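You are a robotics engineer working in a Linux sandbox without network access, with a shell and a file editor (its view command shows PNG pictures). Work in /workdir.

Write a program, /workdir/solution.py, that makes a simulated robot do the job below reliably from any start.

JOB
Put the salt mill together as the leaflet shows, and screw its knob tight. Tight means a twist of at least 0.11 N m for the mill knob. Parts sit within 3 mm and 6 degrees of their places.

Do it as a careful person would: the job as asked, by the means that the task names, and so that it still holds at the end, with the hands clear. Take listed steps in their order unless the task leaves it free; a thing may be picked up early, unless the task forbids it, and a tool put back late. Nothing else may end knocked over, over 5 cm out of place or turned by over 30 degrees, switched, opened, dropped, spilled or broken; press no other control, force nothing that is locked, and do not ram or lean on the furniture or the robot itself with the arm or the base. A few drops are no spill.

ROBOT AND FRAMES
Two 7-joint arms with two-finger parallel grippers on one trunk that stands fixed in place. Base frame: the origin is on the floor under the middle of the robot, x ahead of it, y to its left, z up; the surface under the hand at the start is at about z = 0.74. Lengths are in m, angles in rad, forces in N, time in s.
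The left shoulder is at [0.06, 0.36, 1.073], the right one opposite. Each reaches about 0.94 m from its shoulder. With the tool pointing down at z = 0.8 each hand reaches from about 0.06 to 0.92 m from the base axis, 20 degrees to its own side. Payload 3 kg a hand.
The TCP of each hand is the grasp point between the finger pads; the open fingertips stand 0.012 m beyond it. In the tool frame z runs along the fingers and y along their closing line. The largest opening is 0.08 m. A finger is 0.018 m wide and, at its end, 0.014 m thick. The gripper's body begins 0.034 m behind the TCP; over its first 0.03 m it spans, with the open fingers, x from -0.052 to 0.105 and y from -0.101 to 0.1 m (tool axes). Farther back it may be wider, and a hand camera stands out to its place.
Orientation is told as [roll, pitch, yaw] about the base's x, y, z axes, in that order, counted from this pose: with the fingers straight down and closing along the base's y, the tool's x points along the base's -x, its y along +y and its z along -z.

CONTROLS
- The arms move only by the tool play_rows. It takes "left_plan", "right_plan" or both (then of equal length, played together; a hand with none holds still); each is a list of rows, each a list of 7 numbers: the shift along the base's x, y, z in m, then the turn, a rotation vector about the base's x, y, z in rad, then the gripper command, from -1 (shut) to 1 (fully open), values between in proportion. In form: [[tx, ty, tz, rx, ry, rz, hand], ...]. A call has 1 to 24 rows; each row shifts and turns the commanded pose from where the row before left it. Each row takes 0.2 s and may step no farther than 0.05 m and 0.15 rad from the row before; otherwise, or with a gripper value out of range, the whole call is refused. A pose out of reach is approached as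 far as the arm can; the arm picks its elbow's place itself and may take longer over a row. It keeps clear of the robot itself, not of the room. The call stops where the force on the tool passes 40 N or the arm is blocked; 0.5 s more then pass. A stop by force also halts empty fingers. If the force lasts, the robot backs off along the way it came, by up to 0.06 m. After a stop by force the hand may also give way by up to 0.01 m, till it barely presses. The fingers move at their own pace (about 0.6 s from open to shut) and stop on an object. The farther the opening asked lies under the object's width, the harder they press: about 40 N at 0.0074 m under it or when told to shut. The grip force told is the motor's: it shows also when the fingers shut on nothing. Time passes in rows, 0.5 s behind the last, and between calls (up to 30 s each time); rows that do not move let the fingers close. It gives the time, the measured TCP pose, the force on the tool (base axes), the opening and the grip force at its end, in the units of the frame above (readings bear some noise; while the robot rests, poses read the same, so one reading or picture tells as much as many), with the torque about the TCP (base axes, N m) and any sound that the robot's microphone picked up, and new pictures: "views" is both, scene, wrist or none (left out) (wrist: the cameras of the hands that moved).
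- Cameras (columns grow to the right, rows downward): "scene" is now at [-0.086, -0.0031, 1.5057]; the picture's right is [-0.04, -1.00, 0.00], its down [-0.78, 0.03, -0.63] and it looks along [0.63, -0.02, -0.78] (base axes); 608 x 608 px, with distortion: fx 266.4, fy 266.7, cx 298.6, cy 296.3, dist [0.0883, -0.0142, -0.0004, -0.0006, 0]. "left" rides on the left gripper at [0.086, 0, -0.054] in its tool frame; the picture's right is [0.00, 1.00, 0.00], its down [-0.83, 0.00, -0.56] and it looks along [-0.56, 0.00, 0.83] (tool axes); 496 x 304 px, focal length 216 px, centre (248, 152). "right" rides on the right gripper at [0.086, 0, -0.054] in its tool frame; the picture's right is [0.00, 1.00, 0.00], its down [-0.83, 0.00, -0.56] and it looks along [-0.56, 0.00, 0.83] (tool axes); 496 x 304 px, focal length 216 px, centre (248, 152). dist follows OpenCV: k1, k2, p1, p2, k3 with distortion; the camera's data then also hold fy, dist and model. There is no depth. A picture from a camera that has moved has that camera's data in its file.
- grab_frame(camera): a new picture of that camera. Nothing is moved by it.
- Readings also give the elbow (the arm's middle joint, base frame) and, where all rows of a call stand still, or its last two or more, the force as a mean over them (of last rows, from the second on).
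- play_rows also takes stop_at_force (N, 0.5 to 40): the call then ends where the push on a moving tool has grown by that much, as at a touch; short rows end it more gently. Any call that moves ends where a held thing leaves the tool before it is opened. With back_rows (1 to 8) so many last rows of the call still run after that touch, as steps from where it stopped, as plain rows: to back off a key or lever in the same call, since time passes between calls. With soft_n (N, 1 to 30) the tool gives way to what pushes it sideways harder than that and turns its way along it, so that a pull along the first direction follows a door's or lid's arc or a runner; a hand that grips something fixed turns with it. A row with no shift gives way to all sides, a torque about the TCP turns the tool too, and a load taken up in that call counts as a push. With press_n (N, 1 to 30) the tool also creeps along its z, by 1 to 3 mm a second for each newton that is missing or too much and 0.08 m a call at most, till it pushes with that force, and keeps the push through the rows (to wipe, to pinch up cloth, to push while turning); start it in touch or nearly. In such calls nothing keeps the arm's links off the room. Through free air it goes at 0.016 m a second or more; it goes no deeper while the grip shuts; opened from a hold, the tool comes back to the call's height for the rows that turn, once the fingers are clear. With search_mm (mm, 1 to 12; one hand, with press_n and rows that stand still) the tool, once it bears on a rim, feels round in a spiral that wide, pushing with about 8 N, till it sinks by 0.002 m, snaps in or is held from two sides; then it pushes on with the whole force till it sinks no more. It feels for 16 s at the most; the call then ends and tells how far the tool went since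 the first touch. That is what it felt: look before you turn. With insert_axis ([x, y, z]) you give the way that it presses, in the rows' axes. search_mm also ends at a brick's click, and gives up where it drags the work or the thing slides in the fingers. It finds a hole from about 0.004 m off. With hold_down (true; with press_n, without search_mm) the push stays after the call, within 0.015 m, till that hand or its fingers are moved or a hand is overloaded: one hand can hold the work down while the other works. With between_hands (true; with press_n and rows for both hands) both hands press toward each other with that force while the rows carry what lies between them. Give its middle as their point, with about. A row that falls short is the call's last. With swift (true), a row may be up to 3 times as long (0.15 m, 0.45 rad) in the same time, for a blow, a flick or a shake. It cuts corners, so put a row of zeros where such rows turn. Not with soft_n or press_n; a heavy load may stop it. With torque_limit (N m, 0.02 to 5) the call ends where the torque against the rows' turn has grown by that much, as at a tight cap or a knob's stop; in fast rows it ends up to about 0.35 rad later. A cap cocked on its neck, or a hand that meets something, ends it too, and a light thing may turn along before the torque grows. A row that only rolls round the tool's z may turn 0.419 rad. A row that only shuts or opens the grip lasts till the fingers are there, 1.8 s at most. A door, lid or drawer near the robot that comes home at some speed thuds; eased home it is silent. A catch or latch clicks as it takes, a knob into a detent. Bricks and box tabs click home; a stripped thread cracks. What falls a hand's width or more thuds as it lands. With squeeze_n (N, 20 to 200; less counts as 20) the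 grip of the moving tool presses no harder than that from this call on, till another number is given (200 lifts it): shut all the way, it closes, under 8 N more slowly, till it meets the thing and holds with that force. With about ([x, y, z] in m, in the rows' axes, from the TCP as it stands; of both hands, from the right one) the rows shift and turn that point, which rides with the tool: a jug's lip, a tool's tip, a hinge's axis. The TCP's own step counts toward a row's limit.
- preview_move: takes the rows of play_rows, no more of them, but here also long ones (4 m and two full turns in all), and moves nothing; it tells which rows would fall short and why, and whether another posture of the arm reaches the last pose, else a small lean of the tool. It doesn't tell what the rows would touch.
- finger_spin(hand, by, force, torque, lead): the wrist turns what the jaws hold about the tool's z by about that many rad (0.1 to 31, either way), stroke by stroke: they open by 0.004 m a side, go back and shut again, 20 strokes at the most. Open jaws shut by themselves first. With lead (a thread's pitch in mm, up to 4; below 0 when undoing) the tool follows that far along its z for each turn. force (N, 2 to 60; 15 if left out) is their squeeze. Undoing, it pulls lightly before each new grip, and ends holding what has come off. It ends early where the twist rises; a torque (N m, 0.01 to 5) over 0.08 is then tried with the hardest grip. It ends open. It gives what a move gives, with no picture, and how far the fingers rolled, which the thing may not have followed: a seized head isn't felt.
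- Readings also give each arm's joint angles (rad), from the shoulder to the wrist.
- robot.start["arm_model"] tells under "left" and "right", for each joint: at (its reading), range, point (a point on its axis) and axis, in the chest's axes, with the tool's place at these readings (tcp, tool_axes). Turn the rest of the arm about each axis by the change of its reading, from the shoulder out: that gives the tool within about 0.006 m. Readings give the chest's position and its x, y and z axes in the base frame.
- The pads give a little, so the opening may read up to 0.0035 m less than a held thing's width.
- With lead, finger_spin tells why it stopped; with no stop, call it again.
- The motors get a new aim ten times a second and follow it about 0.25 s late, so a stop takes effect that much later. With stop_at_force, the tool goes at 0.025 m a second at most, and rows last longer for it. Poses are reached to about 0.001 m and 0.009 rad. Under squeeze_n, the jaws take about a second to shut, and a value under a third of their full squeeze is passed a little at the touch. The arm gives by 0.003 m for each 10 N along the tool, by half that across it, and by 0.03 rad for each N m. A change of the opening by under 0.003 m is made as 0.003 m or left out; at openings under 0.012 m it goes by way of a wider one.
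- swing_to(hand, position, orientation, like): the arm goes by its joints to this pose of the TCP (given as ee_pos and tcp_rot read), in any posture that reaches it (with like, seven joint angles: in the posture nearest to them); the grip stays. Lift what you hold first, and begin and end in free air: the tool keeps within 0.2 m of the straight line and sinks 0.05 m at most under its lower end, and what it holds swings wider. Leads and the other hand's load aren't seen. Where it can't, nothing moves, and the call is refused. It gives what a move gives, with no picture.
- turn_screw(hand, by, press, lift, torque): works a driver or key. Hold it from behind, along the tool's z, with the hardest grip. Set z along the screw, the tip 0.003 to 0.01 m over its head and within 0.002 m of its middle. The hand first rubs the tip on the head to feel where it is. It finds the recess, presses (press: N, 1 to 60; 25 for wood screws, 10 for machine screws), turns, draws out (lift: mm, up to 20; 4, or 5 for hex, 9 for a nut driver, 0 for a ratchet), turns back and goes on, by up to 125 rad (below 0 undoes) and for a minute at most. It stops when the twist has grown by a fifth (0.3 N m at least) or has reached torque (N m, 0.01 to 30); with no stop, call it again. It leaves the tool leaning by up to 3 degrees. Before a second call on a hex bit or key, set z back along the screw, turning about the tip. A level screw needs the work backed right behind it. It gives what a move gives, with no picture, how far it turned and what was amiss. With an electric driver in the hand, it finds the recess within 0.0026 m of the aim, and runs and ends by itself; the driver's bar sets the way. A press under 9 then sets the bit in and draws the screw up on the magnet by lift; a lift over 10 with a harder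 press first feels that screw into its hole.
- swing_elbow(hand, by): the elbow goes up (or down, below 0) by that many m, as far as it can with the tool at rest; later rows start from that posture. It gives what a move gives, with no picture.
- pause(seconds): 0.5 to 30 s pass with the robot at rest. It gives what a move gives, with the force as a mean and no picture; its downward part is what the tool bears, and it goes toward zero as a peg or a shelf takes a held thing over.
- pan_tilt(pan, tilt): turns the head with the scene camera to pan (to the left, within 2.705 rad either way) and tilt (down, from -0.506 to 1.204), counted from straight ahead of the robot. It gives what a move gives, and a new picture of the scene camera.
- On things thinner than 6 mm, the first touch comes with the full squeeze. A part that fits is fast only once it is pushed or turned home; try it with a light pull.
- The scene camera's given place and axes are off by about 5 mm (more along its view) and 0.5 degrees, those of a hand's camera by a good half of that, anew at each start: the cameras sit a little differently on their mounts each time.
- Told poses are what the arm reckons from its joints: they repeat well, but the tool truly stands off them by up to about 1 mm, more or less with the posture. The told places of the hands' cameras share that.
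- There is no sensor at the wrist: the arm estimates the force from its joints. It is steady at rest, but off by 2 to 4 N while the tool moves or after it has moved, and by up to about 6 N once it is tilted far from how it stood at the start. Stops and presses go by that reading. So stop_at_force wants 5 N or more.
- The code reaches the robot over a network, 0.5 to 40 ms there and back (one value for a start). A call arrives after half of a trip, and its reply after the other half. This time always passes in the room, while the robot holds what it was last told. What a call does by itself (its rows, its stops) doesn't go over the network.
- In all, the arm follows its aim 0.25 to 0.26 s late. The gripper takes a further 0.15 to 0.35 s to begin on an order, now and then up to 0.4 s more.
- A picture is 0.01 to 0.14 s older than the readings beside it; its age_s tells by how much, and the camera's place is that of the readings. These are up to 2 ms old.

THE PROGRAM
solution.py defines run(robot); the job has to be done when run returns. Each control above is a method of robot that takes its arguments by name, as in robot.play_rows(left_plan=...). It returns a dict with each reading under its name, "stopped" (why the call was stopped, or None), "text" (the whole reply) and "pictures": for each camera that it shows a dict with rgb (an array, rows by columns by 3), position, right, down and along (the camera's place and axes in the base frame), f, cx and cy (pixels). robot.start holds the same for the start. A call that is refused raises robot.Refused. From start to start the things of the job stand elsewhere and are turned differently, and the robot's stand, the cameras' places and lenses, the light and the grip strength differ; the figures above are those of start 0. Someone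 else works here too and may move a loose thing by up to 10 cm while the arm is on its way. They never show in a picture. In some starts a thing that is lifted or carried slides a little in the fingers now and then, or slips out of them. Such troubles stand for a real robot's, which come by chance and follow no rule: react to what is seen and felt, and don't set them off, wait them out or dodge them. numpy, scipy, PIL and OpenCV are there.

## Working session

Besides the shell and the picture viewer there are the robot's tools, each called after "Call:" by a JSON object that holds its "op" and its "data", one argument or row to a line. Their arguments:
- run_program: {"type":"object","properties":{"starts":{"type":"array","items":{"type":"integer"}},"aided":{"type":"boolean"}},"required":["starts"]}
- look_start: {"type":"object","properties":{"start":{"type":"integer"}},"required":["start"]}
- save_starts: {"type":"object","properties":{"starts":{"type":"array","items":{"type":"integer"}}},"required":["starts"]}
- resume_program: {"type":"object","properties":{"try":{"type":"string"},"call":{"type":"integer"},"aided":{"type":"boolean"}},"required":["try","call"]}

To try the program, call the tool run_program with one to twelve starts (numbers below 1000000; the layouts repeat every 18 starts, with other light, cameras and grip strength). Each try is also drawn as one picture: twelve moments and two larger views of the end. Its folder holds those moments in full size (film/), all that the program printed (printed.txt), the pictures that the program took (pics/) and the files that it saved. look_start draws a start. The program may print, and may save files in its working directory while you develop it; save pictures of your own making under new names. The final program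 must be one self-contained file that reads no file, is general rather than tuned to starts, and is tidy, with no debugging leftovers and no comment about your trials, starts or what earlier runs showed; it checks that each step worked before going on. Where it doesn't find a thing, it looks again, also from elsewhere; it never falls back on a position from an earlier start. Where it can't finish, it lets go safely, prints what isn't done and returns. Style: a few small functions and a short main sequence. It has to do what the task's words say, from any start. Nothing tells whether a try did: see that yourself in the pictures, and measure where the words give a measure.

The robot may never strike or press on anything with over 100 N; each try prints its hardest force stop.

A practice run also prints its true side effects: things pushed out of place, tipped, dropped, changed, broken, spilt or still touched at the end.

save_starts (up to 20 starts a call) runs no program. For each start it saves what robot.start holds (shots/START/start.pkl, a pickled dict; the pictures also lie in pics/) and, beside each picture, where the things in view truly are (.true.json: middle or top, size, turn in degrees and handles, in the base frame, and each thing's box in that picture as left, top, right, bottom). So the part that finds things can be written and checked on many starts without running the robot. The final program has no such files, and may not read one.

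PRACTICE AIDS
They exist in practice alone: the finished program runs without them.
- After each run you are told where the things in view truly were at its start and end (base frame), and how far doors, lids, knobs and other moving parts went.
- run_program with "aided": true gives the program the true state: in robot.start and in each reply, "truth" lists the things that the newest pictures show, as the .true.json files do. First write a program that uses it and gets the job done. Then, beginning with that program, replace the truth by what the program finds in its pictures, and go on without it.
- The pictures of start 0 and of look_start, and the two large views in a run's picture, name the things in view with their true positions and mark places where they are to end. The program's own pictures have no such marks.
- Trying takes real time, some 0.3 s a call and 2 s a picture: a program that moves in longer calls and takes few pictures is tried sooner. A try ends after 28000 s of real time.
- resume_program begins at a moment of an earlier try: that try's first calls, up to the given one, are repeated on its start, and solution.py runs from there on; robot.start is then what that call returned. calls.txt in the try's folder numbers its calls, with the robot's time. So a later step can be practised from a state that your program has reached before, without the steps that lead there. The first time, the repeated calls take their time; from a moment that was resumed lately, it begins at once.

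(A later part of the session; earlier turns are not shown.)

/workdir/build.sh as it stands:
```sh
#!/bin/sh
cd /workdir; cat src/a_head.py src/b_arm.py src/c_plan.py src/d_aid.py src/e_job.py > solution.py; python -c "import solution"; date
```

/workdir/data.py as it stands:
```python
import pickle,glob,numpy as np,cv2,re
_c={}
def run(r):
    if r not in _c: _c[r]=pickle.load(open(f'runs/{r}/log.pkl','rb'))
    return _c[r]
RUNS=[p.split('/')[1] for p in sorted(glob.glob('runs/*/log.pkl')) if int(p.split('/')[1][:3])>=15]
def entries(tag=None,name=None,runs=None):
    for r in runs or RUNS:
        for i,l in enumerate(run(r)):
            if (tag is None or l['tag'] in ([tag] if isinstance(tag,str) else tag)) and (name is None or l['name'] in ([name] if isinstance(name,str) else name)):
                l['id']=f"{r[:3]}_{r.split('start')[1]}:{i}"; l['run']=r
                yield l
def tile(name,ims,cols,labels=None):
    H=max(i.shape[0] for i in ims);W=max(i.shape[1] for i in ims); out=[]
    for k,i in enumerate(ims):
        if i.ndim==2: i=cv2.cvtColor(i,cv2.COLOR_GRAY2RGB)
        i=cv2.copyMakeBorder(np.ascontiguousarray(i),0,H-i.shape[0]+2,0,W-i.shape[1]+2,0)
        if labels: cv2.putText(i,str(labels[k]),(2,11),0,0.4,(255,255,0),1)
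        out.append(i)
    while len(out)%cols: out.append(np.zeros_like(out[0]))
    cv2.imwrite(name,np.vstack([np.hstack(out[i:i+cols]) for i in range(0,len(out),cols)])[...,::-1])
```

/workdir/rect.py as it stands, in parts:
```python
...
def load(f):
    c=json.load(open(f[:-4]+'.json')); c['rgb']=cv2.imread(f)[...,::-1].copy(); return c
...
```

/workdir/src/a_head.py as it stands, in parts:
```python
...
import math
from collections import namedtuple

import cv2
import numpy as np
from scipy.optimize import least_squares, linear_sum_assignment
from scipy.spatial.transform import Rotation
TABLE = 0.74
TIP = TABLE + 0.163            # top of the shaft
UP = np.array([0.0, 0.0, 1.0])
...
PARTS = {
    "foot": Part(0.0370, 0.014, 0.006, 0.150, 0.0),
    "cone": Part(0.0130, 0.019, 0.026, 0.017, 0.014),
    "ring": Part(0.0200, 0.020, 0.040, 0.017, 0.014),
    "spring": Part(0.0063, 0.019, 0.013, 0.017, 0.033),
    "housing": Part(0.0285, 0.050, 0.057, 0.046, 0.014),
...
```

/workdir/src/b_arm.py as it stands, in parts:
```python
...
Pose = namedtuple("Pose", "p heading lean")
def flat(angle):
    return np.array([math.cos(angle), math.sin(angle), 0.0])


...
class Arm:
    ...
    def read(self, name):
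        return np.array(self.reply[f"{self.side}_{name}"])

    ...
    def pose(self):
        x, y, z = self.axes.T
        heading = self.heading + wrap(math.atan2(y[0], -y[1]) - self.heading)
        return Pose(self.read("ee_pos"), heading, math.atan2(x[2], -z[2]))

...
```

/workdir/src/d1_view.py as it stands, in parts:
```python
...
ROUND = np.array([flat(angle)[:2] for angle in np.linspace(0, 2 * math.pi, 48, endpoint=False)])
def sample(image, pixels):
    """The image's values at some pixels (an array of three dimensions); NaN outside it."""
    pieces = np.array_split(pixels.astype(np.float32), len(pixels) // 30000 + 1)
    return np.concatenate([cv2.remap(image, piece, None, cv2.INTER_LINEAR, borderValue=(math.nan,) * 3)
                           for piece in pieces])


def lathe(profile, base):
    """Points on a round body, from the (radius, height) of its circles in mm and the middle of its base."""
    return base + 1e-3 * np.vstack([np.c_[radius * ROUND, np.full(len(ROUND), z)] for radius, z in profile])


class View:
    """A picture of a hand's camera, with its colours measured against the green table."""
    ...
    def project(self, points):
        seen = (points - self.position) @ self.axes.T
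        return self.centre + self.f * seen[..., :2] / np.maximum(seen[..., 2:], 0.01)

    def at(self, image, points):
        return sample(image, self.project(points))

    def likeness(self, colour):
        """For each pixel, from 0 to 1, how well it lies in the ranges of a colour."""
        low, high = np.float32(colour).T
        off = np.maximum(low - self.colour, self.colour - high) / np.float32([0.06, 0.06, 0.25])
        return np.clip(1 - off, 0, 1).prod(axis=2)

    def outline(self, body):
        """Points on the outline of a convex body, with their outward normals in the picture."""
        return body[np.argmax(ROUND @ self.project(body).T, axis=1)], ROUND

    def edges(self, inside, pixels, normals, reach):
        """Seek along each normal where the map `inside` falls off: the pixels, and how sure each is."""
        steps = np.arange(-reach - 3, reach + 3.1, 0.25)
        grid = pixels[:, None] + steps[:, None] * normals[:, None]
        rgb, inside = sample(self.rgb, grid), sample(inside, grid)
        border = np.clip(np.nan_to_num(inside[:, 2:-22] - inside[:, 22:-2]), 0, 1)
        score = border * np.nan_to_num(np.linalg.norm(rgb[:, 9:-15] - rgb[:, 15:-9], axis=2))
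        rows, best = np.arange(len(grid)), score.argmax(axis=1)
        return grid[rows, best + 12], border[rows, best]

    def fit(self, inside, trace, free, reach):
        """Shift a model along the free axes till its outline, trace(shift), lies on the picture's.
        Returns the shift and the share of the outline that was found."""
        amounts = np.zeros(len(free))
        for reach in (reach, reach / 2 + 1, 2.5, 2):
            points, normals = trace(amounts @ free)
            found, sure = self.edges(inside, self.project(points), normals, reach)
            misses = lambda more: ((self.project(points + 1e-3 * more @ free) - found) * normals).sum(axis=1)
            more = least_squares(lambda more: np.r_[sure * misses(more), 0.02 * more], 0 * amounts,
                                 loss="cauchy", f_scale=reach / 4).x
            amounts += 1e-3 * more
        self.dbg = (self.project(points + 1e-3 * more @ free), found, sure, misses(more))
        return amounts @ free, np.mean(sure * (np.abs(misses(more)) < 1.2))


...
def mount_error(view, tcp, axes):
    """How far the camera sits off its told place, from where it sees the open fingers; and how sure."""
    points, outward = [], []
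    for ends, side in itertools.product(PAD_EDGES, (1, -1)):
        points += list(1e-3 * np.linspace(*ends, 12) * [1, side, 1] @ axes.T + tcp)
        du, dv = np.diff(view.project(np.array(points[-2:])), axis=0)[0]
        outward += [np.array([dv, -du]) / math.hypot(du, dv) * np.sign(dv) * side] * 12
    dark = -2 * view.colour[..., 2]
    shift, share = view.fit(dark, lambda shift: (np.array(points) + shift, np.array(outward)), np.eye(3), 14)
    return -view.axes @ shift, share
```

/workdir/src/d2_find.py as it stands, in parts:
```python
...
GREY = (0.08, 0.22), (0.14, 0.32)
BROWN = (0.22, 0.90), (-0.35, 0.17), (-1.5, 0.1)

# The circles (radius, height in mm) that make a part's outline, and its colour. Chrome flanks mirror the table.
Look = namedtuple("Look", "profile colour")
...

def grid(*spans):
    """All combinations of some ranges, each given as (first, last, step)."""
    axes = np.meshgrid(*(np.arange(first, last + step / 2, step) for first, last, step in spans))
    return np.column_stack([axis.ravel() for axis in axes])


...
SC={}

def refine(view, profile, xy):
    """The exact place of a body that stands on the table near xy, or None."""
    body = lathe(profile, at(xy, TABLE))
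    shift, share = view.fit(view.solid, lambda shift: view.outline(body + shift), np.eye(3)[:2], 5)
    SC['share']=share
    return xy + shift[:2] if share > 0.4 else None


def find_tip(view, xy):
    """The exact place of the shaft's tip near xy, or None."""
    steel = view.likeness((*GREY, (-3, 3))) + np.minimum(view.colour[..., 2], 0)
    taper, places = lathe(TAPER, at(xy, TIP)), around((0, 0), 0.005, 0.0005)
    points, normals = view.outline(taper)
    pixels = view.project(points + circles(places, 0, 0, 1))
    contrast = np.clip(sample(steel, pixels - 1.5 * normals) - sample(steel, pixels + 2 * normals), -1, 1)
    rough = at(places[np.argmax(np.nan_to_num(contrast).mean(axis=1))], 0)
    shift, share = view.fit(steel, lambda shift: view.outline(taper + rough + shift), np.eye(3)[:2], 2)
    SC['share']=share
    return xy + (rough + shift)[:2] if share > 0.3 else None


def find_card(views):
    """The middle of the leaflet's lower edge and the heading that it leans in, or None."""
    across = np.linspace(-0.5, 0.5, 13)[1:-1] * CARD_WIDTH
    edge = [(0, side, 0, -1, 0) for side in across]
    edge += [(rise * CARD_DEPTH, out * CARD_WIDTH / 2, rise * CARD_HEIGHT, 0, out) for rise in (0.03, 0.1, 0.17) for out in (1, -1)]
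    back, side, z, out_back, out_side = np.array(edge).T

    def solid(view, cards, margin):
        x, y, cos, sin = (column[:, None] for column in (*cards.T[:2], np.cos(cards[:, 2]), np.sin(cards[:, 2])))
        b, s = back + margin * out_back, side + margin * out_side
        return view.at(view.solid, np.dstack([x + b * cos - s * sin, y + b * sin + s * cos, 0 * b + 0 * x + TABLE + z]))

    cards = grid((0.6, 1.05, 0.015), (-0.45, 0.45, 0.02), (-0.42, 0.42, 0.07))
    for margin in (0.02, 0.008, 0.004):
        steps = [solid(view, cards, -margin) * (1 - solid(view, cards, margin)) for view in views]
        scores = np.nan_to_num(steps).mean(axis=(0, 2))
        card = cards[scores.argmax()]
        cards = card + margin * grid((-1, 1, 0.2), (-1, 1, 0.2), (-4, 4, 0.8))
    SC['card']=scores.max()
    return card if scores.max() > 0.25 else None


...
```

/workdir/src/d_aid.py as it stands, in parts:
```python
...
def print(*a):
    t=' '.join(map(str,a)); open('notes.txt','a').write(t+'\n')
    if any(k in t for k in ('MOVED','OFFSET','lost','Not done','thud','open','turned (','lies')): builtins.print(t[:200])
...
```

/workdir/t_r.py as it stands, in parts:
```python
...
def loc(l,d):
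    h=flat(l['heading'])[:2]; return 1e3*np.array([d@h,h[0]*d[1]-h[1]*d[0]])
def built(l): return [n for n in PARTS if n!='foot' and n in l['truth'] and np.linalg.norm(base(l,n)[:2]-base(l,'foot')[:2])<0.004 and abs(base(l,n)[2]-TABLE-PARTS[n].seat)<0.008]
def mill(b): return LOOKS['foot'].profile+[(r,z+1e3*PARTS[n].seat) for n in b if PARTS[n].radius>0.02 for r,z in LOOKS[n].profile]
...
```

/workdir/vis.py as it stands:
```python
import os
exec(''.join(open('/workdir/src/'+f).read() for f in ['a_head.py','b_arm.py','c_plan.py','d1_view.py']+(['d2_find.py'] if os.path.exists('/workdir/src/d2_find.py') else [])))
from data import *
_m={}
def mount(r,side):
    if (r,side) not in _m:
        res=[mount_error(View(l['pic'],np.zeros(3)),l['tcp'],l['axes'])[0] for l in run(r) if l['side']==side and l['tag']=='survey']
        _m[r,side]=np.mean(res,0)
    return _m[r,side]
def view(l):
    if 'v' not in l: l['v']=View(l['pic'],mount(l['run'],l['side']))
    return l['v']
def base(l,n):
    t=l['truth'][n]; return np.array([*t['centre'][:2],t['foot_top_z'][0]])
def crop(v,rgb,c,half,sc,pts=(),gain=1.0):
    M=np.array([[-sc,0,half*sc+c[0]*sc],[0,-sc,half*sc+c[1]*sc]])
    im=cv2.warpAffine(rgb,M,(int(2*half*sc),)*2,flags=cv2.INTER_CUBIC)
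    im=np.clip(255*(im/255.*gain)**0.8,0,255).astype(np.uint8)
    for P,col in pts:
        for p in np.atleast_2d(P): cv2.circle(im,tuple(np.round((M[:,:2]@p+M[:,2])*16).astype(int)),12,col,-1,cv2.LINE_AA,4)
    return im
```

View /workdir/v/a.png

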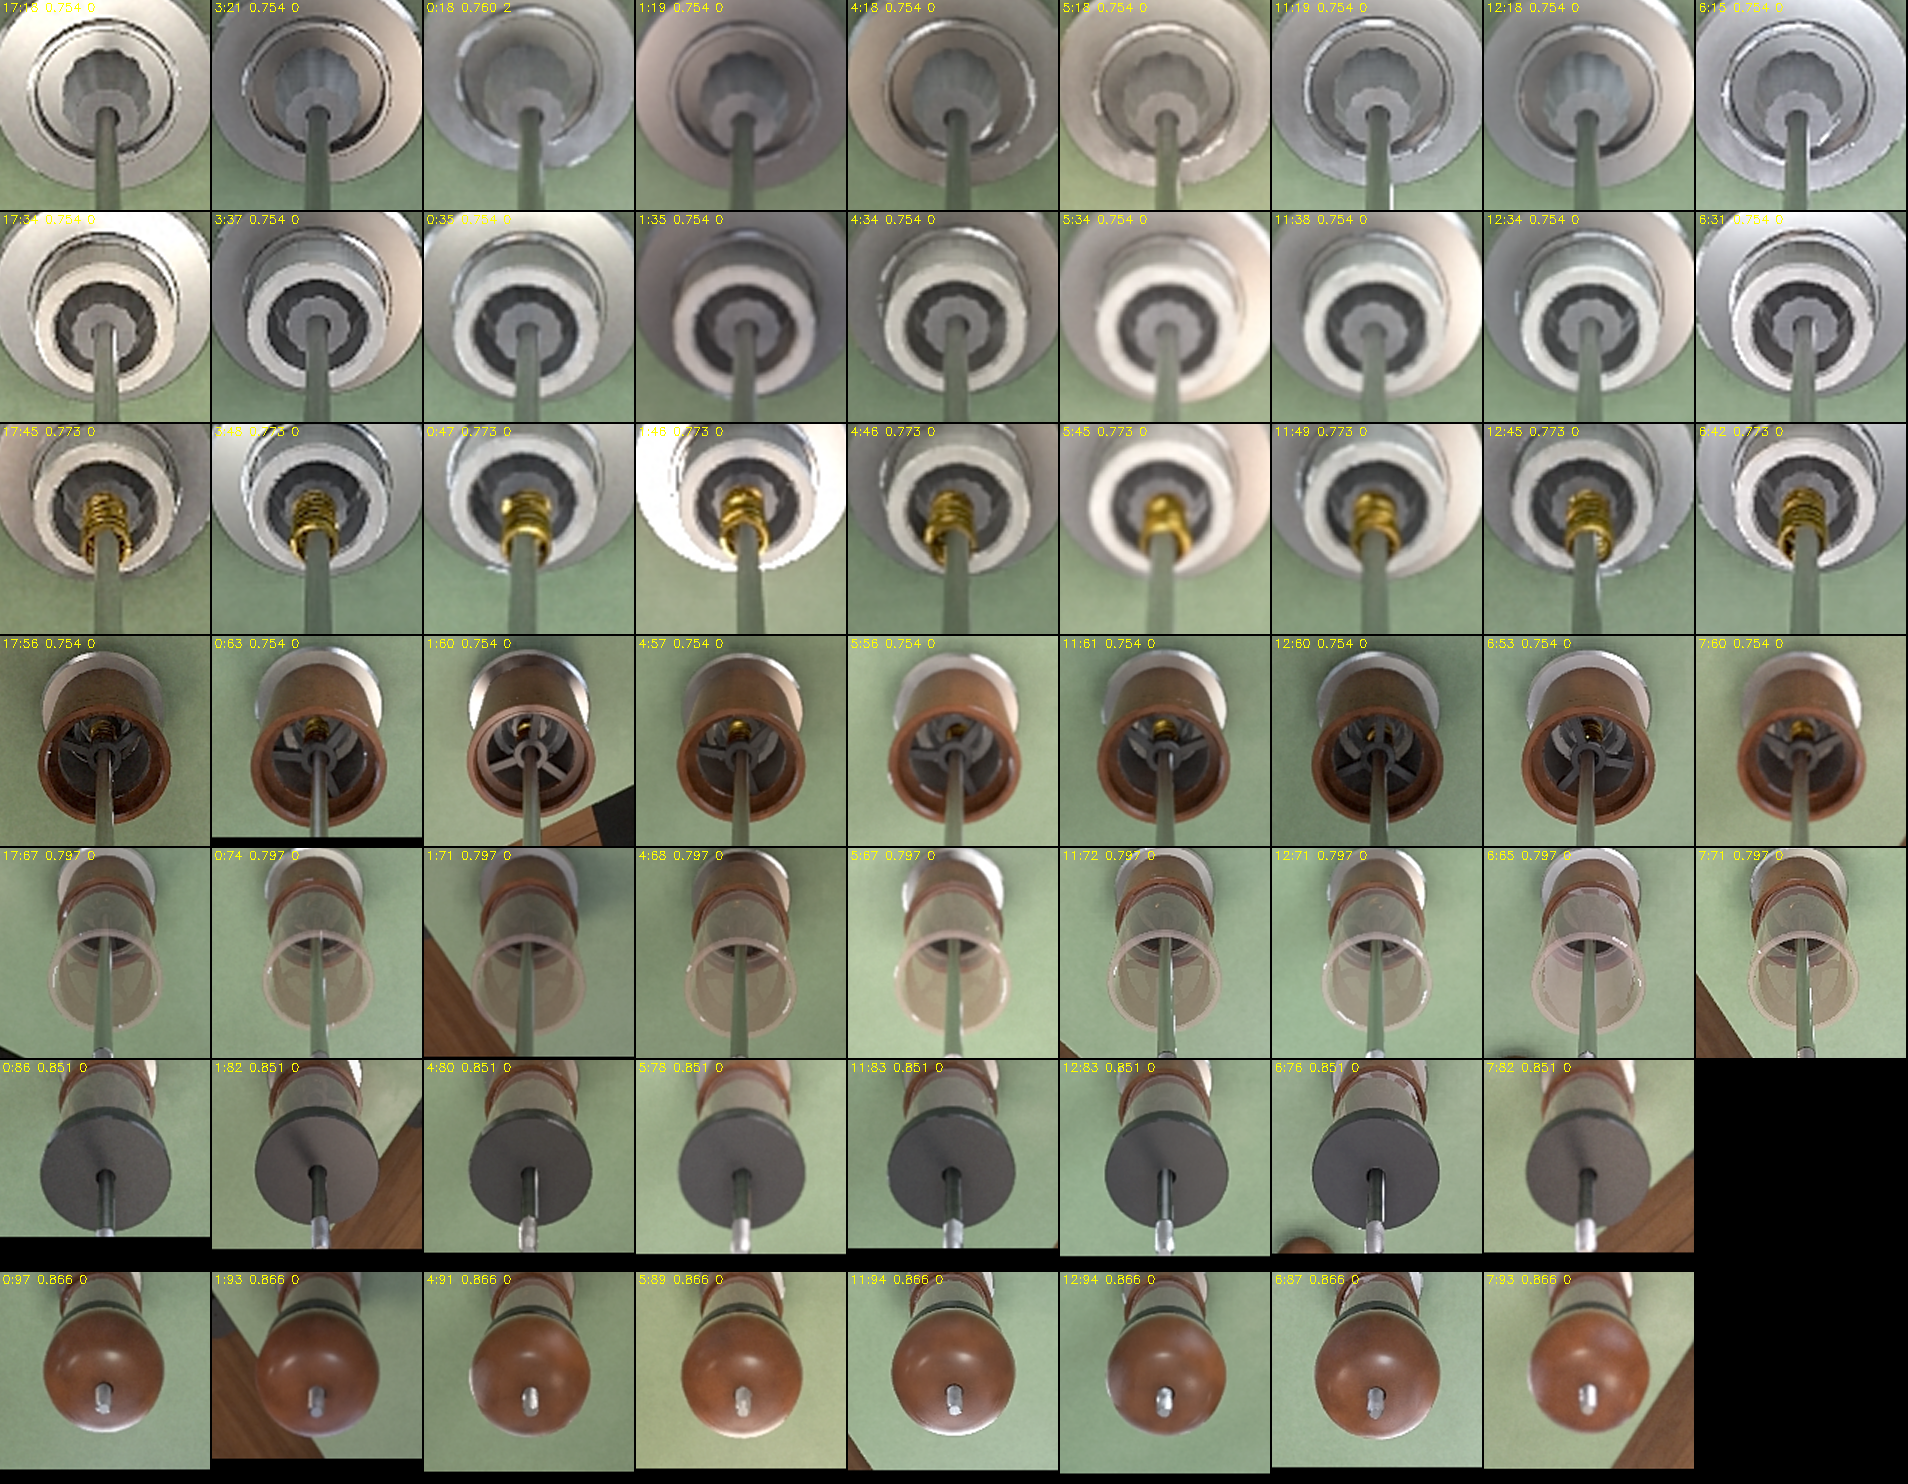

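```bash
cd /workdir && python - <<'EOF'
s=open('src/d1_view.py').read()
i=s.index('    def outline(self, body)'); j=s.index('    def edges(')
s=s[:i]+'''    def outline(self, shape, base):
        """Points on a round body's outline and on the rim of its bore, and the way out of it in the picture."""
        body = lathe(shape.profile, base)
        points = body[np.argmax(ROUND @ self.project(body).T, axis=1)]
        if shape.bore is None:
            return points, ROUND
        rim = lathe([shape.bore], base)
        return np.vstack([points, rim[np.argmax(ROUND @ self.project(rim).T, axis=1)]]), np.vstack([ROUND, -ROUND])

    def search(self, inside, shape, base, shifts):
        """Of some shifts of a body, the one that lays its outline best along the borders of the map `inside`."""
        points, normals = self.outline(shape, base)
        pixels = self.project(points + shifts[:, None])
        contrast = sample(inside, pixels - 1.5 * normals) - sample(inside, pixels + 2 * normals)
        return base + shifts[np.argmax(np.nan_to_num(np.clip(contrast, -0.7, 0.7)).mean(axis=1))]

'''+s[j:]
s=s.replace('''    def fit(self, inside, trace, free, reach):
        """Shift a model along the free axes till its outline, trace(shift), lies on the picture's.
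        Returns the shift and the share of the outline that was found."""''','''    def fit(self, inside, trace, start, free, reach):
        """Move a model from start along the free axes till its outline, trace(place), lies on the picture's.
        Returns the place and the share of the outline that was found."""''')
s=s.replace("trace(amounts @ free)","trace(start + amounts @ free)").replace("return amounts @ free, np.mean","return start + amounts @ free, np.mean")
s=s.replace("np.array(outward)), np.eye(3), 14)","np.array(outward)), np.zeros(3), np.eye(3), 14)")
open('src/d1_view.py','w').write(s)
s=open('src/d2_find.py').read()
i=s.index('# The circles (radius'); j=s.index('def grid(')
s=s[:i]+'''# The circles (radius, height in mm) that make a part's outline, the rim of its bore, and its colour.
# Chrome flanks mirror the table and are left out.
Look = namedtuple("Look", "profile bore colour", defaults=(None, None))
LOOKS = {
    "foot": Look([(36.3, 11)]),
    "cone": Look([(12.5, 1), (9.6, 19)], (3.6, 19), (*GREY, (-0.5, 0.5))),
    "ring": Look([(19.5, 0.5), (19.9, 19.6)], (14.8, 19), (*GREY, (-0.2, 1.2))),
    "spring": Look([(6.1, 0.8), (6.2, 18.4)], None, ((0.08, 0.6), (-1.5, -0.1), (-1.2, 0.6))),
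    "housing": Look([(28.5, 0.5), (28.5, 49.3)], (3.6, 41), BROWN),
    "barrel": Look([(23.3, 0.5), (23.7, 60)], (20.5, 0), ((0.07, 0.3), (0.0, 0.14), (-0.2, 0.3))),
    "plate": Look([(21, 1), (26.3, 7), (26.5, 14)], (3.8, 15), (*GREY, (-1.6, -0.25))),
    "head": Look([(25, 1.5), (27.8, 10.7), (26.6, 17.5), (23.6, 22.2)], (3.6, 26), BROWN),
    "knob": Look([(13, 12.9), (11, 15.9)], None, (*GREY, (-0.5, 1.5))),
}
TAPER = Look([(2.6, -11), (2.1, 0)])       # the shiny end of the shaft


'''+s[j:]
i=s.index('def refine('); j=s.index('def find_card')
s=s[:i]+'''def refine(view, profile, xy):
    """The exact place of a body that stands on the table near xy, or None."""
    base, share = view.fit(view.solid, partial(view.outline, Look(profile)), at(xy, TABLE), np.eye(3)[:2], 5)
    SC['share']=share
    return base[:2] if share > 0.4 else None


def find_tip(view, xy):
    """The exact place of the shaft's tip near xy, or None."""
    steel = view.likeness((*GREY, (-3, 3))) + view.colour[..., 2]
    tip = view.search(steel, TAPER, at(xy, TIP), grid((-0.004, 0.004, 0.0005), (-0.004, 0.004, 0.0005), (0, 0, 1)))
    tip, share = view.fit(steel, partial(view.outline, TAPER), tip, np.eye(3)[:2], 2)
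    SC['share']=share
    return tip[:2] if share > 0.3 else None


def find_held(view, name, pose):
    """From the TCP to the middle of the held part's underside, or None."""
    usual, trace = pose.p - PARTS[name].grasp * UP, partial(view.outline, LOOKS[name])
    ahead, left = flat(pose.heading), flat(pose.heading + math.pi / 2)
    shifts = grid((-0.016, 0.016, 0.0007), (-0.022, 0.012, 0.001)) @ [ahead, UP]
    base, share = view.fit(view.solid, trace, view.search(view.solid, LOOKS[name], usual, shifts), np.eye(3), 3)
    SC['free']=base-pose.p
    level_base, level_share = view.fit(view.solid, trace, usual, np.eye(3)[:2], 4)
    if np.linalg.norm(base - usual) < 0.005 and np.linalg.norm(level_base - usual) < 0.0015:
        base, share = level_base, level_share
    SC['share']=share
    return base - pose.p if share > 0.2 else None


def find_seat(view, name, xy):
    """How far a part on the shaft is over its seat, or None."""
    like, seat = view.likeness(LOOKS[name].colour), at(xy, TABLE + PARTS[name].seat)
    base = view.search(like, LOOKS[name], seat, grid((0, 0, 1), (0, 0, 1), (-0.004, 0.05, 0.001)))
    base, share = view.fit(like, partial(view.outline, LOOKS[name]), base, UP[None], 3)
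    SC['share']=share
    return base[2] - seat[2] if share > 0.15 else None


'''+s[j:]
open('src/d2_find.py','w').write(s)
s=open('src/a_head.py').read()
s=s.replace("from collections import namedtuple\n","from collections import namedtuple\nfrom functools import partial\n").replace(", linear_sum_assignment","")
open('src/a_head.py','w').write(s)
EOF
cat > t_cal2.py <<'EOF'
# calibrate in-hand circles against the truth
from vis import *
import collections
for n in list(PARTS)[1:]:
    OBS=[]
    for l in entries(['lifted','arrived','left','right'],n):
        if abs(l['tcp'][2]-base(l,n)[2]-PARTS[n].grasp)>0.002: continue
        v=view(l); b=base(l,n); b[2]=l['tcp'][2]-PARTS[n].grasp
        p,share=v.fit(v.solid,partial(v.outline,LOOKS[n]),b,np.eye(3)[:2],5)
        pts,nor=v.outline(LOOKS[n],p); f,sure=v.edges(v.solid,v.project(pts),nor,4)
        OBS.append((v,b,f,nor,sure>0.55))
    prof=np.array(LOOKS[n].profile,float); x0=np.r_[prof.ravel(),LOOKS[n].bore or []]
    def res(x):
        lk=Look(x[:prof.size].reshape(-1,2),x[prof.size:] if LOOKS[n].bore else None)
        return np.r_[np.concatenate([((v.project(v.outline(lk,b)[0])-f)*nor).sum(1)[ok] for v,b,f,nor,ok in OBS]),1.5*(x-x0)]
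    s=least_squares(res,x0,loss='soft_l1',f_scale=1.5,max_nfev=15)
    print(n,len(OBS),s.x.round(1).tolist(),'rms',np.sqrt(np.mean(s.fun**2)).round(2),'ok outer/bore',np.mean([o[4][:48].mean() for o in OBS]).round(2),np.mean([o[4][48:].mean() for o in OBS]).round(2) if LOOKS[n].bore else '')
EOF
time python t_cal2.py
```

```text
cone 45 [13.1, 1.4, 10.7, 15.0, 3.4, 18.2] rms 1.71 ok outer/bore 0.81 0.94
ring 40 [19.7, 0.7, 20.1, 18.3, 14.9, 16.3] rms 1.0 ok outer/bore 0.65 0.55
spring 40 [5.9, -1.4, 6.3, 18.1] rms 1.15 ok outer/bore 0.69 
housing 40 [28.9, 0.3, 28.7, 48.7, 3.8, 40.3] rms 1.14 ok outer/bore 0.43 0.97
barrel 36 [23.2, 0.5, 23.8, 59.4, 20.6, 3.1] rms 1.28 ok outer/bore 0.45 0.96
plate 32 [21.0, 1.0, 26.3, 7.0, 26.6, 12.9, 3.8, 14.6] rms 1.4 ok outer/bore 0.57 0.99
head 32 [25.0, 1.5, 28.1, 12.5, 26.1, 17.2, 23.6, 22.2, 3.7, 24.3] rms 1.34 ok outer/bore 0.55 0.96
knob 32 [12.8, 12.8, 10.3, 16.7] rms 1.38 ok outer/bore 0.37 
real	0m12.754s
user	0m12.464s
sys	0m1.623s
```

```bash
cd /workdir && python - <<'EOF'
s=open('src/d2_find.py').read()
i=s.index('    "cone": Look('); j=s.index('}\nTAPER')
s=s[:i]+'''    "cone": Look([(13, 1.4), (9.7, 18.4)], (3.4, 18.2), (*GREY, (-0.5, 0.5))),
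    "ring": Look([(19.6, 0.7), (20, 19)], (14.9, 17), (*GREY, (-0.2, 1.2))),
    "spring": Look([(6.1, 0), (6.3, 18.2)], None, ((0.08, 0.6), (-1.5, -0.1), (-1.2, 0.6))),
    "housing": Look([(28.6, 0.5), (28.6, 49)], (3.8, 40.3), BROWN),
    "barrel": Look([(23.3, 0.5), (23.8, 59.6)], (20.6, 3), ((0.07, 0.3), (0.0, 0.14), (-0.2, 0.3))),
    "plate": Look([(21, 1), (26.3, 7), (26.6, 13.4)], (3.8, 14.6), (*GREY, (-1.6, -0.25))),
    "head": Look([(25, 1.5), (28, 12), (26.3, 17.3), (23.6, 22.2)], (3.7, 24.3), BROWN),
    "knob": Look([(12.9, 12.8), (10.4, 16.6)], None, (*GREY, (-0.5, 1.5))),
'''+s[j:]
open('src/d2_find.py','w').write(s)
EOF
cat > t_h.py <<'EOF'
from t_r import *
R=collections.defaultdict(list)
for l in entries(['lifted','arrived','left','right']):
    n=l['name']
    if n=='foot': continue
    v=view(l); pose=Pose(l['tcp'],l['heading'],l['lean']); off=find_held(v,n,pose); t=base(l,n)-l['tcp']
    slid=abs(t[2]+PARTS[n].grasp)>0.002
    if off is None or np.linalg.norm((off-t)[:2])>0.0018 or abs(off-t)[2]>0.003 or slid:
        print(l['id'],n,l['tag'],'true',loc(l,t[:2]).round(1),round(1e3*t[2]),'got',None if off is None else (loc(l,off[:2]).round(1),round(1e3*off[2],1)),round(SC['share'],2)); continue
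    R[n].append([*loc(l,off[:2]),*loc(l,(off-t)[:2]),*loc(l,SC['free'][:2]),1e3*(SC['free'][2]+PARTS[n].grasp),SC['share']])
for n,a in R.items():
    a=np.array(a); print(f'{n:8s}',len(a),'mean',a.mean(0).round(2),'sd',a.std(0).round(2),'minshare',a[:,-1].min().round(2))
R=collections.defaultdict(list)
for l in entries(['check low']):
    n=l['name']
    if n=='cone': continue
    v=view(l); t=base(l,'foot')[:2]; xy=refine(v,mill(built(l)[:-1]),t)
    dz=find_seat(v,n,t if xy is None else xy); R[n].append((None if dz is None else round(1e3*dz,1),round(float(SC['share']),2)))
for n in R: print(n,R[n])
rng=np.random.default_rng(0); E=collections.defaultdict(list)
for l in entries(['left','right']):
    v=view(l); t=base(l,'foot')[:2]; xy=find_tip(v,t+rng.uniform(-.003,.003,2))
    if xy is None or math.dist(xy,t)>0.002: print(l['id'],l['name'],l['tag'],'BAD',SC['share'],None if xy is None else loc(l,xy-t)); continue
    E[l['run'],l['name']].append([*loc(l,xy-t),SC['share']])
for n in list(PARTS)[1:]:
    a=np.array([e[:2] for k,e in E.items() if k[1]==n and len(e)>1]); print(n,'mean',a.mean(1).mean(0).round(2),'sd',a.mean(1).std(0).round(2),'diff',(a[:,0]-a[:,1]).mean(0).round(2),(a[:,0]-a[:,1]).std(0).round(2),a[...,2].min().round(2))
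EOF
time python t_h.py 2>&1 | sed 's/np.float64//g'
```

```text
017_11:98 knob lifted true [-0.2 -0.5] -14 got None 0.1
017_12:49 housing lifted true [-0.2  0.3] -47 got None 0.16
017_12:98 knob lifted true [0.4 0.3] -15 got None 0.18
017_7:97 knob lifted true [ 0.3 -0.1] -15 got None 0.16
017_8:11 cone lifted true [-0.6  0.6] -17 got (array([ 1.1, -0.8]), (-17.0)) 0.77
017_8:27 ring lifted true [-0.8  0.5] -20 got (array([ 0.9, -0.3]), (-17.0)) 0.28
017_8:28 ring arrived true [-0.1 -0.1] -32 got (array([ 0.7, -0.1]), (-32.1)) 0.72
017_8:29 ring left true [-0.5  0.7] -32 got (array([ 1. , -0.1]), (-32.2)) 0.74
017_8:30 ring right true [-0.8  0.1] -32 got (array([ 0.3, -0.2]), (-32.4)) 0.73
cone     44 mean [ 0.24 -0.04 -0.   -0.05  0.46 -0.07  1.15  0.69] sd [0.58 0.22 0.56 0.46 0.67 0.21 1.4  0.05] minshare 0.61
ring     40 mean [ 0.05 -0.04  0.09  0.01  0.03 -0.04 -0.1   0.55] sd [0.51 0.21 0.31 0.3  0.5  0.21 0.57 0.05] minshare 0.45
spring   40 mean [-0.21  0.06 -0.06  0.03 -0.34  0.06 -0.56  0.65] sd [0.61 0.28 0.48 0.41 0.61 0.28 0.9  0.06] minshare 0.5
housing  39 mean [-0.05 -0.01  0.02  0.   -0.06 -0.   -0.1   0.7 ] sd [0.57 0.24 0.47 0.43 0.57 0.24 0.32 0.03] minshare 0.58
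barrel   36 mean [-0.12 -0.1   0.03 -0.22 -0.11 -0.09  0.08  0.58] sd [0.62 0.29 0.48 0.44 0.67 0.29 0.66 0.07] minshare 0.43
plate    32 mean [ 0.64 -0.12  0.01 -0.17  0.63 -0.12 -0.1   0.69] sd [1.01 0.26 0.47 0.49 1.   0.26 0.66 0.05] minshare 0.58
head     32 mean [-0.18 -0.07  0.07 -0.13 -0.11 -0.07  0.32  0.69] sd [0.73 0.19 0.53 0.38 0.74 0.19 0.35 0.07] minshare 0.55
knob     29 mean [ 0.1  -0.19 -0.19 -0.2   0.14 -0.18 -0.06  0.38] sd [0.97 0.3  0.83 0.44 1.16 0.28 0.67 0.07] minshare 0.24
ring [((0.7), 0.51), ((2.4), 0.51), ((1.7), 0.35), ((3.5), 0.5), ((3.7), 0.46), ((2.0), 0.4), ((1.8), 0.5), ((3.9), 0.44), ((3.6), 0.41), ((1.7), 0.52), ((2.1), 0.15)]
spring [((2.5), 0.55), ((1.6), 0.54), ((3.6), 0.54), ((0.6), 0.3), ((2.7), 0.46), ((2.8), 0.35), ((0.9), 0.5), (None, 0.15), ((3.2), 0.5), ((1.5), 0.59)]
housing [((36.9), 0.19), ((1.4), 0.4), ((0.9), 0.41), ((35.6), 0.21), ((34.5), 0.24), ((35.6), 0.29), ((0.4), 0.45), ((1.7), 0.35), ((33.8), 0.23)]
barrel [((17.7), 0.27), ((14.8), 0.21), ((16.8), 0.23), ((21.6), 0.23), ((15.6), 0.24), ((-0.5), 0.34), ((17.4), 0.25), ((17.7), 0.16), ((17.3), 0.21)]
plate [((1.4), 0.43), ((1.2), 0.45), ((0.7), 0.45), ((2.0), 0.18), ((1.1), 0.23), ((5.3), 0.16), ((4.1), 0.15), (None, 0.12)]
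head [((-2.1), 0.19), ((2.8), 0.44), ((1.8), 0.37), ((-0.3), 0.38), ((-0.8), 0.3), ((3.5), 0.49), ((-1.3), 0.35), ((-0.4), 0.26)]
017_8:29 ring left BAD 0.75104475 [1.99772261 0.14155692]
cone mean [-0.   -0.11  0.74] sd [0.6  0.65 0.08] diff [ 0.02  0.38 -0.07] [0.35 0.43 0.13] 0.49
ring mean [ 0.06 -0.04  0.68] sd [0.37 0.57 0.1 ] diff [-0.15 -0.01  0.02] [0.54 0.64 0.16] 0.42
spring mean [-0.05  0.07  0.74] sd [0.3  0.42 0.08] diff [ 0.06  0.11 -0.03] [0.46 0.49 0.1 ] 0.5
housing mean [0.16 0.26 0.74] sd [0.55 0.45 0.08] diff [0.07 0.48 0.05] [0.27 0.57 0.13] 0.61
barrel mean [-0.12  0.02  0.8 ] sd [0.46 0.51 0.08] diff [-0.14  0.58 -0.07] [0.49 0.87 0.12] 0.59
plate mean [0.3  0.22 0.65] sd [0.31 0.47 0.07] diff [-0.22  0.4   0.06] [0.75 0.56 0.09] 0.49
head mean [ 0.36 -0.01  0.65] sd [0.29 0.43 0.08] diff [ 0.1   0.2  -0.06] [0.43 0.29 0.2 ] 0.36
knob mean [ 0.35 -0.01  0.77] sd [0.56 0.48 0.08] diff [ 0.27  0.31 -0.05] [0.55 0.27 0.12] 0.55
real	0m20.752s
user	0m18.765s
sys	0m1.966s
```

```bash
cd /workdir && python - <<'EOF'
s=open('src/d2_find.py').read()
i=s.index('def find_seat'); j=s.index('def find_card')
s=s[:i]+'''def find_seat(view, name, xy):
    """How far a part on the shaft is over its seat, or None."""
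    look = LOOKS[name] if name == "ring" else LOOKS[name]._replace(bore=None)
    inside = view.likeness(look.colour) if name in ("ring", "spring") else view.solid
    seat = at(xy, TABLE + PARTS[name].seat)
    base = view.search(inside, look, seat, grid((0, 0, 1), (0, 0, 1), (-0.004, 0.05, 0.001)))
    base, share = view.fit(inside, partial(view.outline, look), base, UP[None], 3)
    SC['share']=share
    return base[2] - seat[2] if share > 0.15 else None


'''+s[j:]
open('src/d2_find.py','w').write(s)
EOF
cat > t_h2.py <<'EOF'
from t_r import *
for tag in ('check low','check'):
  R=collections.defaultdict(list)
  for l in entries([tag]):
    n=l['name']
    if n=='cone': continue
    v=view(l); t=base(l,'foot')[:2]
    dz=find_seat(v,n,t); R[n].append((None if dz is None else round(1e3*dz,1),round(float(SC['share']),2)))
  for n in R: print(n,R[n])
EOF
time python t_h2.py 2>&1 | sed 's/np.float64//g'
```

```text
ring [((2.2), 0.5), ((1.3), 0.46), ((1.1), 0.23), ((2.7), 0.57), ((1.2), 0.4), ((2.5), 0.44), ((0.5), 0.51), ((3.2), 0.53), ((0.2), 0.53), ((0.9), 0.5), ((5.0), 0.16)]
spring [((3.0), 0.55), ((2.1), 0.49), ((3.6), 0.5), ((-0.1), 0.3), ((2.0), 0.43), ((3.8), 0.41), ((0.2), 0.49), ((5.7), 0.23), ((0.9), 0.65), ((-0.6), 0.57)]
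housing [((1.8), 0.56), ((1.4), 0.5), ((-0.5), 0.27), ((0.7), 0.56), ((0.0), 0.56), ((0.6), 0.38), ((0.2), 0.48), ((1.5), 0.47), ((0.5), 0.56)]
barrel [((-1.1), 0.21), ((-2.9), 0.52), ((1.7), 0.24), ((3.3), 0.35), ((-1.1), 0.47), ((-0.8), 0.44), ((0.2), 0.48), ((0.5), 0.46), ((-0.8), 0.44)]
plate [((1.5), 0.66), ((-0.2), 0.47), ((0.6), 0.65), ((1.9), 0.56), ((1.2), 0.4), ((2.2), 0.54), ((1.6), 0.61), ((-0.1), 0.55)]
head [((-1.9), 0.78), ((2.2), 0.44), ((1.3), 0.66), ((1.8), 0.67), ((0.1), 0.83), ((1.0), 0.6), ((1.7), 0.73), ((-0.9), 0.74)]
ring [((6.1), 0.39), ((3.3), 0.46), ((-0.0), 0.25), ((6.7), 0.44), ((2.4), 0.45), ((1.6), 0.44), ((-0.5), 0.44), ((10.4), 0.37), ((-2.8), 0.3), ((-2.4), 0.44), (None, 0.12)]
spring [((18.4), 0.54), ((4.5), 0.51), ((9.4), 0.63), ((3.6), 0.47), ((2.2), 0.46), ((16.9), 0.38), ((10.2), 0.34), ((17.5), 0.53), ((15.8), 0.31), ((12.6), 0.42)]
housing [((4.5), 0.53), ((1.7), 0.52), ((-2.5), 0.49), ((4.7), 0.5), ((-1.1), 0.49), ((0.4), 0.49), ((1.2), 0.48), ((3.0), 0.52), ((0.6), 0.49)]
barrel [((-3.7), 0.36), ((-6.1), 0.54), ((-1.1), 0.22), ((3.0), 0.39), ((-3.0), 0.4), ((-3.3), 0.62), ((-0.1), 0.55), ((-0.0), 0.64), ((-1.6), 0.52)]
plate [((1.3), 0.69), ((-1.3), 0.72), ((3.4), 0.44), ((1.5), 0.71), ((-0.3), 0.6), ((4.5), 0.58), ((0.8), 0.71), ((-0.9), 0.67)]
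head [((-2.2), 0.74), ((2.5), 0.61), ((1.7), 0.67), ((1.8), 0.57), ((-0.7), 0.74), ((1.6), 0.48), ((2.2), 0.63), ((-0.6), 0.72)]
real	0m5.587s
user	0m4.932s
sys	0m0.574s
```

```bash
cd /workdir && python - <<'EOF'
from data import *
for r in RUNS:
    prev=None
    for i,l in enumerate(run(r)):
        if prev:
            for n in l['truth']:
                if n in prev['truth'] and n!='card' and l['truth'][n]['foot_top_z'][0]<0.7405 and prev['truth'][n]['foot_top_z'][0]<0.7405:
                    d=np.subtract(l['truth'][n]['centre'][:2],prev['truth'][n]['centre'][:2])
                    if np.linalg.norm(d)>0.0025: print(r,i,'target',l['name'],prev['tag'],'->',l['tag'],f"{prev['clock']:.1f}->{l['clock']:.1f}",'moved',n,(1e3*d).round(),'tcp dist',np.linalg.norm(l['tcp']-l['truth'][n]['centre']).round(3))
        prev=l
EOF
cat > t_m.py <<'EOF'
from vis import *
import pickle
A=[]
for s in range(18):
    st=pickle.load(open(f'shots/{s}/start.pkl','rb'))
    for side in ('left','right'):
        axes=Rotation.from_euler("xyz", st[side+"_tcp_rot"]).as_matrix() @ np.diag([-1.0, 1.0, -1.0])
        m,sh=mount_error(View(st['pictures'][side],np.zeros(3)),np.array(st[side+'_ee_pos']),axes); A.append([*m*1e3,sh])
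        r=[r for r in RUNS if r.endswith(f'start{s}')]
        if r: print(s,side,(1e3*(m-mount(r[0],side))).round(2),round(sh,2))
A=np.array(A); print(A.mean(0).round(2),A.std(0).round(2),A.min(0).round(2),A.max(0).round(2))
EOF
python t_m.py
```

```text
015_start17 22 target cone steep held -> steep turned 106.8->108.6 moved foot [-2. -2.] tcp dist 0.041
015_start3 9 target cone high -> hover 56.0->57.6 moved cone [-19.  28.] tcp dist 0.06
015_start3 10 target cone hover -> high 57.6->62.2 moved cone [-15.  21.] tcp dist 0.223
016_start1 48 target housing high -> hover 220.7->222.1 moved housing [-25. -46.] tcp dist 0.084
016_start1 49 target housing hover -> high 222.1->226.6 moved housing [ -8. -14.] tcp dist 0.205
017_start11 26 target ring high -> hover 125.1->126.7 moved ring [ 5. 60.] tcp dist 0.078
017_start11 27 target ring hover -> high 126.7->140.7 moved ring [ 2. 25.] tcp dist 0.222
017_start12 74 target plate hover -> held 340.6->349.9 moved plate [-2.  2.] tcp dist 0.01
017_start6 33 target spring high -> hover 146.3->147.9 moved knob [-53.  -2.] tcp dist 0.085
017_start7 10 target cone high -> hover 64.3->65.8 moved cone [ 9. 52.] tcp dist 0.072
017_start7 11 target cone hover -> high 65.8->70.8 moved cone [ 2. 17.] tcp dist 0.222
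017_start8 32 target ring ahead -> down 150.9->159.7 moved foot [  4. -21.] tcp dist 0.024
017_start8 33 target ring down -> check 159.7->163.4 moved foot [1. 3.] tcp dist 0.128
0 left [-0.19 -0.36 -0.11] 1.0
0 right [-0.5  -0.06  0.13] 1.0
1 left [ 0.22 -0.11  0.05] 1.0
1 right [ 0.35 -0.12  0.34] 1.0
3 left [ 0.09 -0.06 -0.37] 1.0
3 right [-0.07  0.15 -0.4 ] 1.0
4 left [ 0.   -0.2  -0.03] 1.0
4 right [0.06 0.57 0.09] 1.0
5 left [ 0.26 -0.16 -0.38] 1.0
5 right [-0.04  0.21  0.13] 1.0
6 left [ 0.32 -0.06 -0.01] 1.0
6 right [-0.11  0.27 -0.32] 1.0
7 left [ 0.37 -0.1   0.24] 1.0
7 right [ 0.38 -0.04 -0.04] 1.0
8 left [ 0.1  -0.16 -0.07] 1.0
8 right [-0.24  0.07  0.01] 1.0
11 left [0.24 0.04 0.06] 1.0
11 right [ 0.02  0.03 -0.39] 1.0
12 left [ 0.23  0.06 -0.07] 1.0
12 right [-0.18  0.51 -0.04] 1.0
13 left [-0.27 -0.17 -0.16] 1.0
13 right [-0.    0.31 -0.15] 1.0
17 left [-0.31 -0.26  0.26] 1.0
17 right [ 0.12 -0.15  0.09] 1.0
[ 0.31 -0.82 -0.42  0.99] [1.65 2.06 2.88 0.07] [-3.73 -8.72 -5.35  0.6 ] [2.95 3.99 5.72 1.  ]
```

```bash
cd /workdir && grep -v "^[0-9]" runs/017_start6/notes.txt | cut -c1-420 | tail -12; grep -h " down " runs/01[567]*/notes.txt | sort -k3,3 | cut -d' ' -f3,6-12,16- | cut -c1-170 | awk 'NR%2==0'; tail -30 runs/017_start6/printed.txt; grep -n "finger_spin" runs/017_start6/calls.txt | cut -c1-300
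```

```text
no card
card (np.float64(0.754), -0.1, 0) []
MOVED knob [ 0.647 -0.305] [ 0.594 -0.307] 0
    ['clock: 470.4', 'fingers rolled: 17.279', 'strokes: 7']
    ['clock: 529.9', 'fingers rolled: 15.708', 'strokes: 6']
    ['clock: 564.6', 'fingers rolled: 5.69', 'strokes: 4', 'stopped: the twist at the wrist rose to the torque asked for']
open (np.float64(-0.169), np.float64(0.005)) shut (np.float64(-0.189), np.float64(0.093)) 0.0238
turned (np.float64(-0.098), np.float64(0.068)) 3.3415926535897933 0.0238
turned (np.float64(0.068), np.float64(0.079)) 3.2425406547771662 0.0238
turned (np.float64(-0.028), np.float64(0.101)) 3.139634652343778 0.0238
turned (np.float64(0.036), np.float64(0.099)) 3.045648652059078 0.0238
open (np.float64(-0.028), np.float64(0.035))
barrel h242 z0.8462 w0.0473 off(0.0,-0.1,49) bot0.797 t0 y3 t0  stopped in row 23 (left hand): the force on the tool changed by as much as was a
barrel h226 z0.8460 w0.0473 off(-0.1,0.0,49) bot0.797 t0 y101 t0  stopped in row 23 (left hand): the force on the tool changed by as much as was a
cone h119 z0.8133 w0.0254 off(0.2,0.5,17) bot0.796 t0 y-141 t0 
cone h242 z0.8135 w0.0252 off(0.4,-0.7,16) bot0.797 t0 y5 t0 
head h220 z0.8827 w0.0560 off(-0.2,0.3,17) bot0.866 t0 y-61 t0  stopped in row 9 (left hand): the force on the tool changed by as much as was as
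head h119 z0.8826 w0.0560 off(0.0,-0.0,17) bot0.866 t0 y-118 t0  stopped in row 10 (right hand): the force on the tool changed by as much as was 
housing h112 z0.8129 w0.0564 off(0.1,0.6,47) bot0.766 t0 y71 t0 
housing h226 z0.8127 w0.0565 off(-0.3,0.5,47) bot0.766 t0 y161 t0 
knob h209 z0.9128 w0.0251 off(0.6,-0.1,15) bot0.898 t0 y81 t0 
knob h151 z0.9123 w0.0247 off(-0.6,0.1,14) bot0.898 t0 y29 t0 
plate h112 z0.8673 w0.0486 off(-0.1,0.6,16) bot0.851 t0 y-45 t0 
plate h118 z0.8677 w0.0515 off(0.0,-0.0,17) bot0.851 t0 y-70 t0  stopped in row 12 (right hand): the force on the tool changed by as much as was 
ring h322 z0.8125 w0.0393 off(0.6,-0.1,17) bot0.795 t0 y79 t0 
ring h308 z0.8131 w0.0383 off(-1.7,0.3,32) bot0.781 t2 y-40 t2 
ring h118 z0.8132 w0.0389 off(-0.9,0.3,16) bot0.797 t0 y83 t0 
spring h241 z0.8127 w0.0119 off(0.5,0.6,17) bot0.796 t0 y173 t0 
spring h118 z0.8137 w0.0126 off(-0.0,-0.1,16) bot0.798 t0 y155 t0 
MOVED knob [ 0.647 -0.305] [ 0.594 -0.307] 0
62 261s barrel OFFSET r h112 z0.9592 w0.0475 off(-1.2,0.2,50) bot0.909 t0 y96 foot[0.562, 0.016] y32 t0 
open (np.float64(-0.169), np.float64(0.005)) shut (np.float64(-0.189), np.float64(0.093)) 0.0238
turned (np.float64(-0.098), np.float64(0.068)) 3.3415926535897933 0.0238
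turned (np.float64(0.068), np.float64(0.079)) 3.2425406547771662 0.0238
turned (np.float64(-0.028), np.float64(0.101)) 3.139634652343778 0.0238
turned (np.float64(0.036), np.float64(0.099)) 3.045648652059078 0.0238
open (np.float64(-0.028), np.float64(0.035))
388:388 470.4 s finger_spin
390:390 529.9 s finger_spin
392:392 564.6 s finger_spin
```

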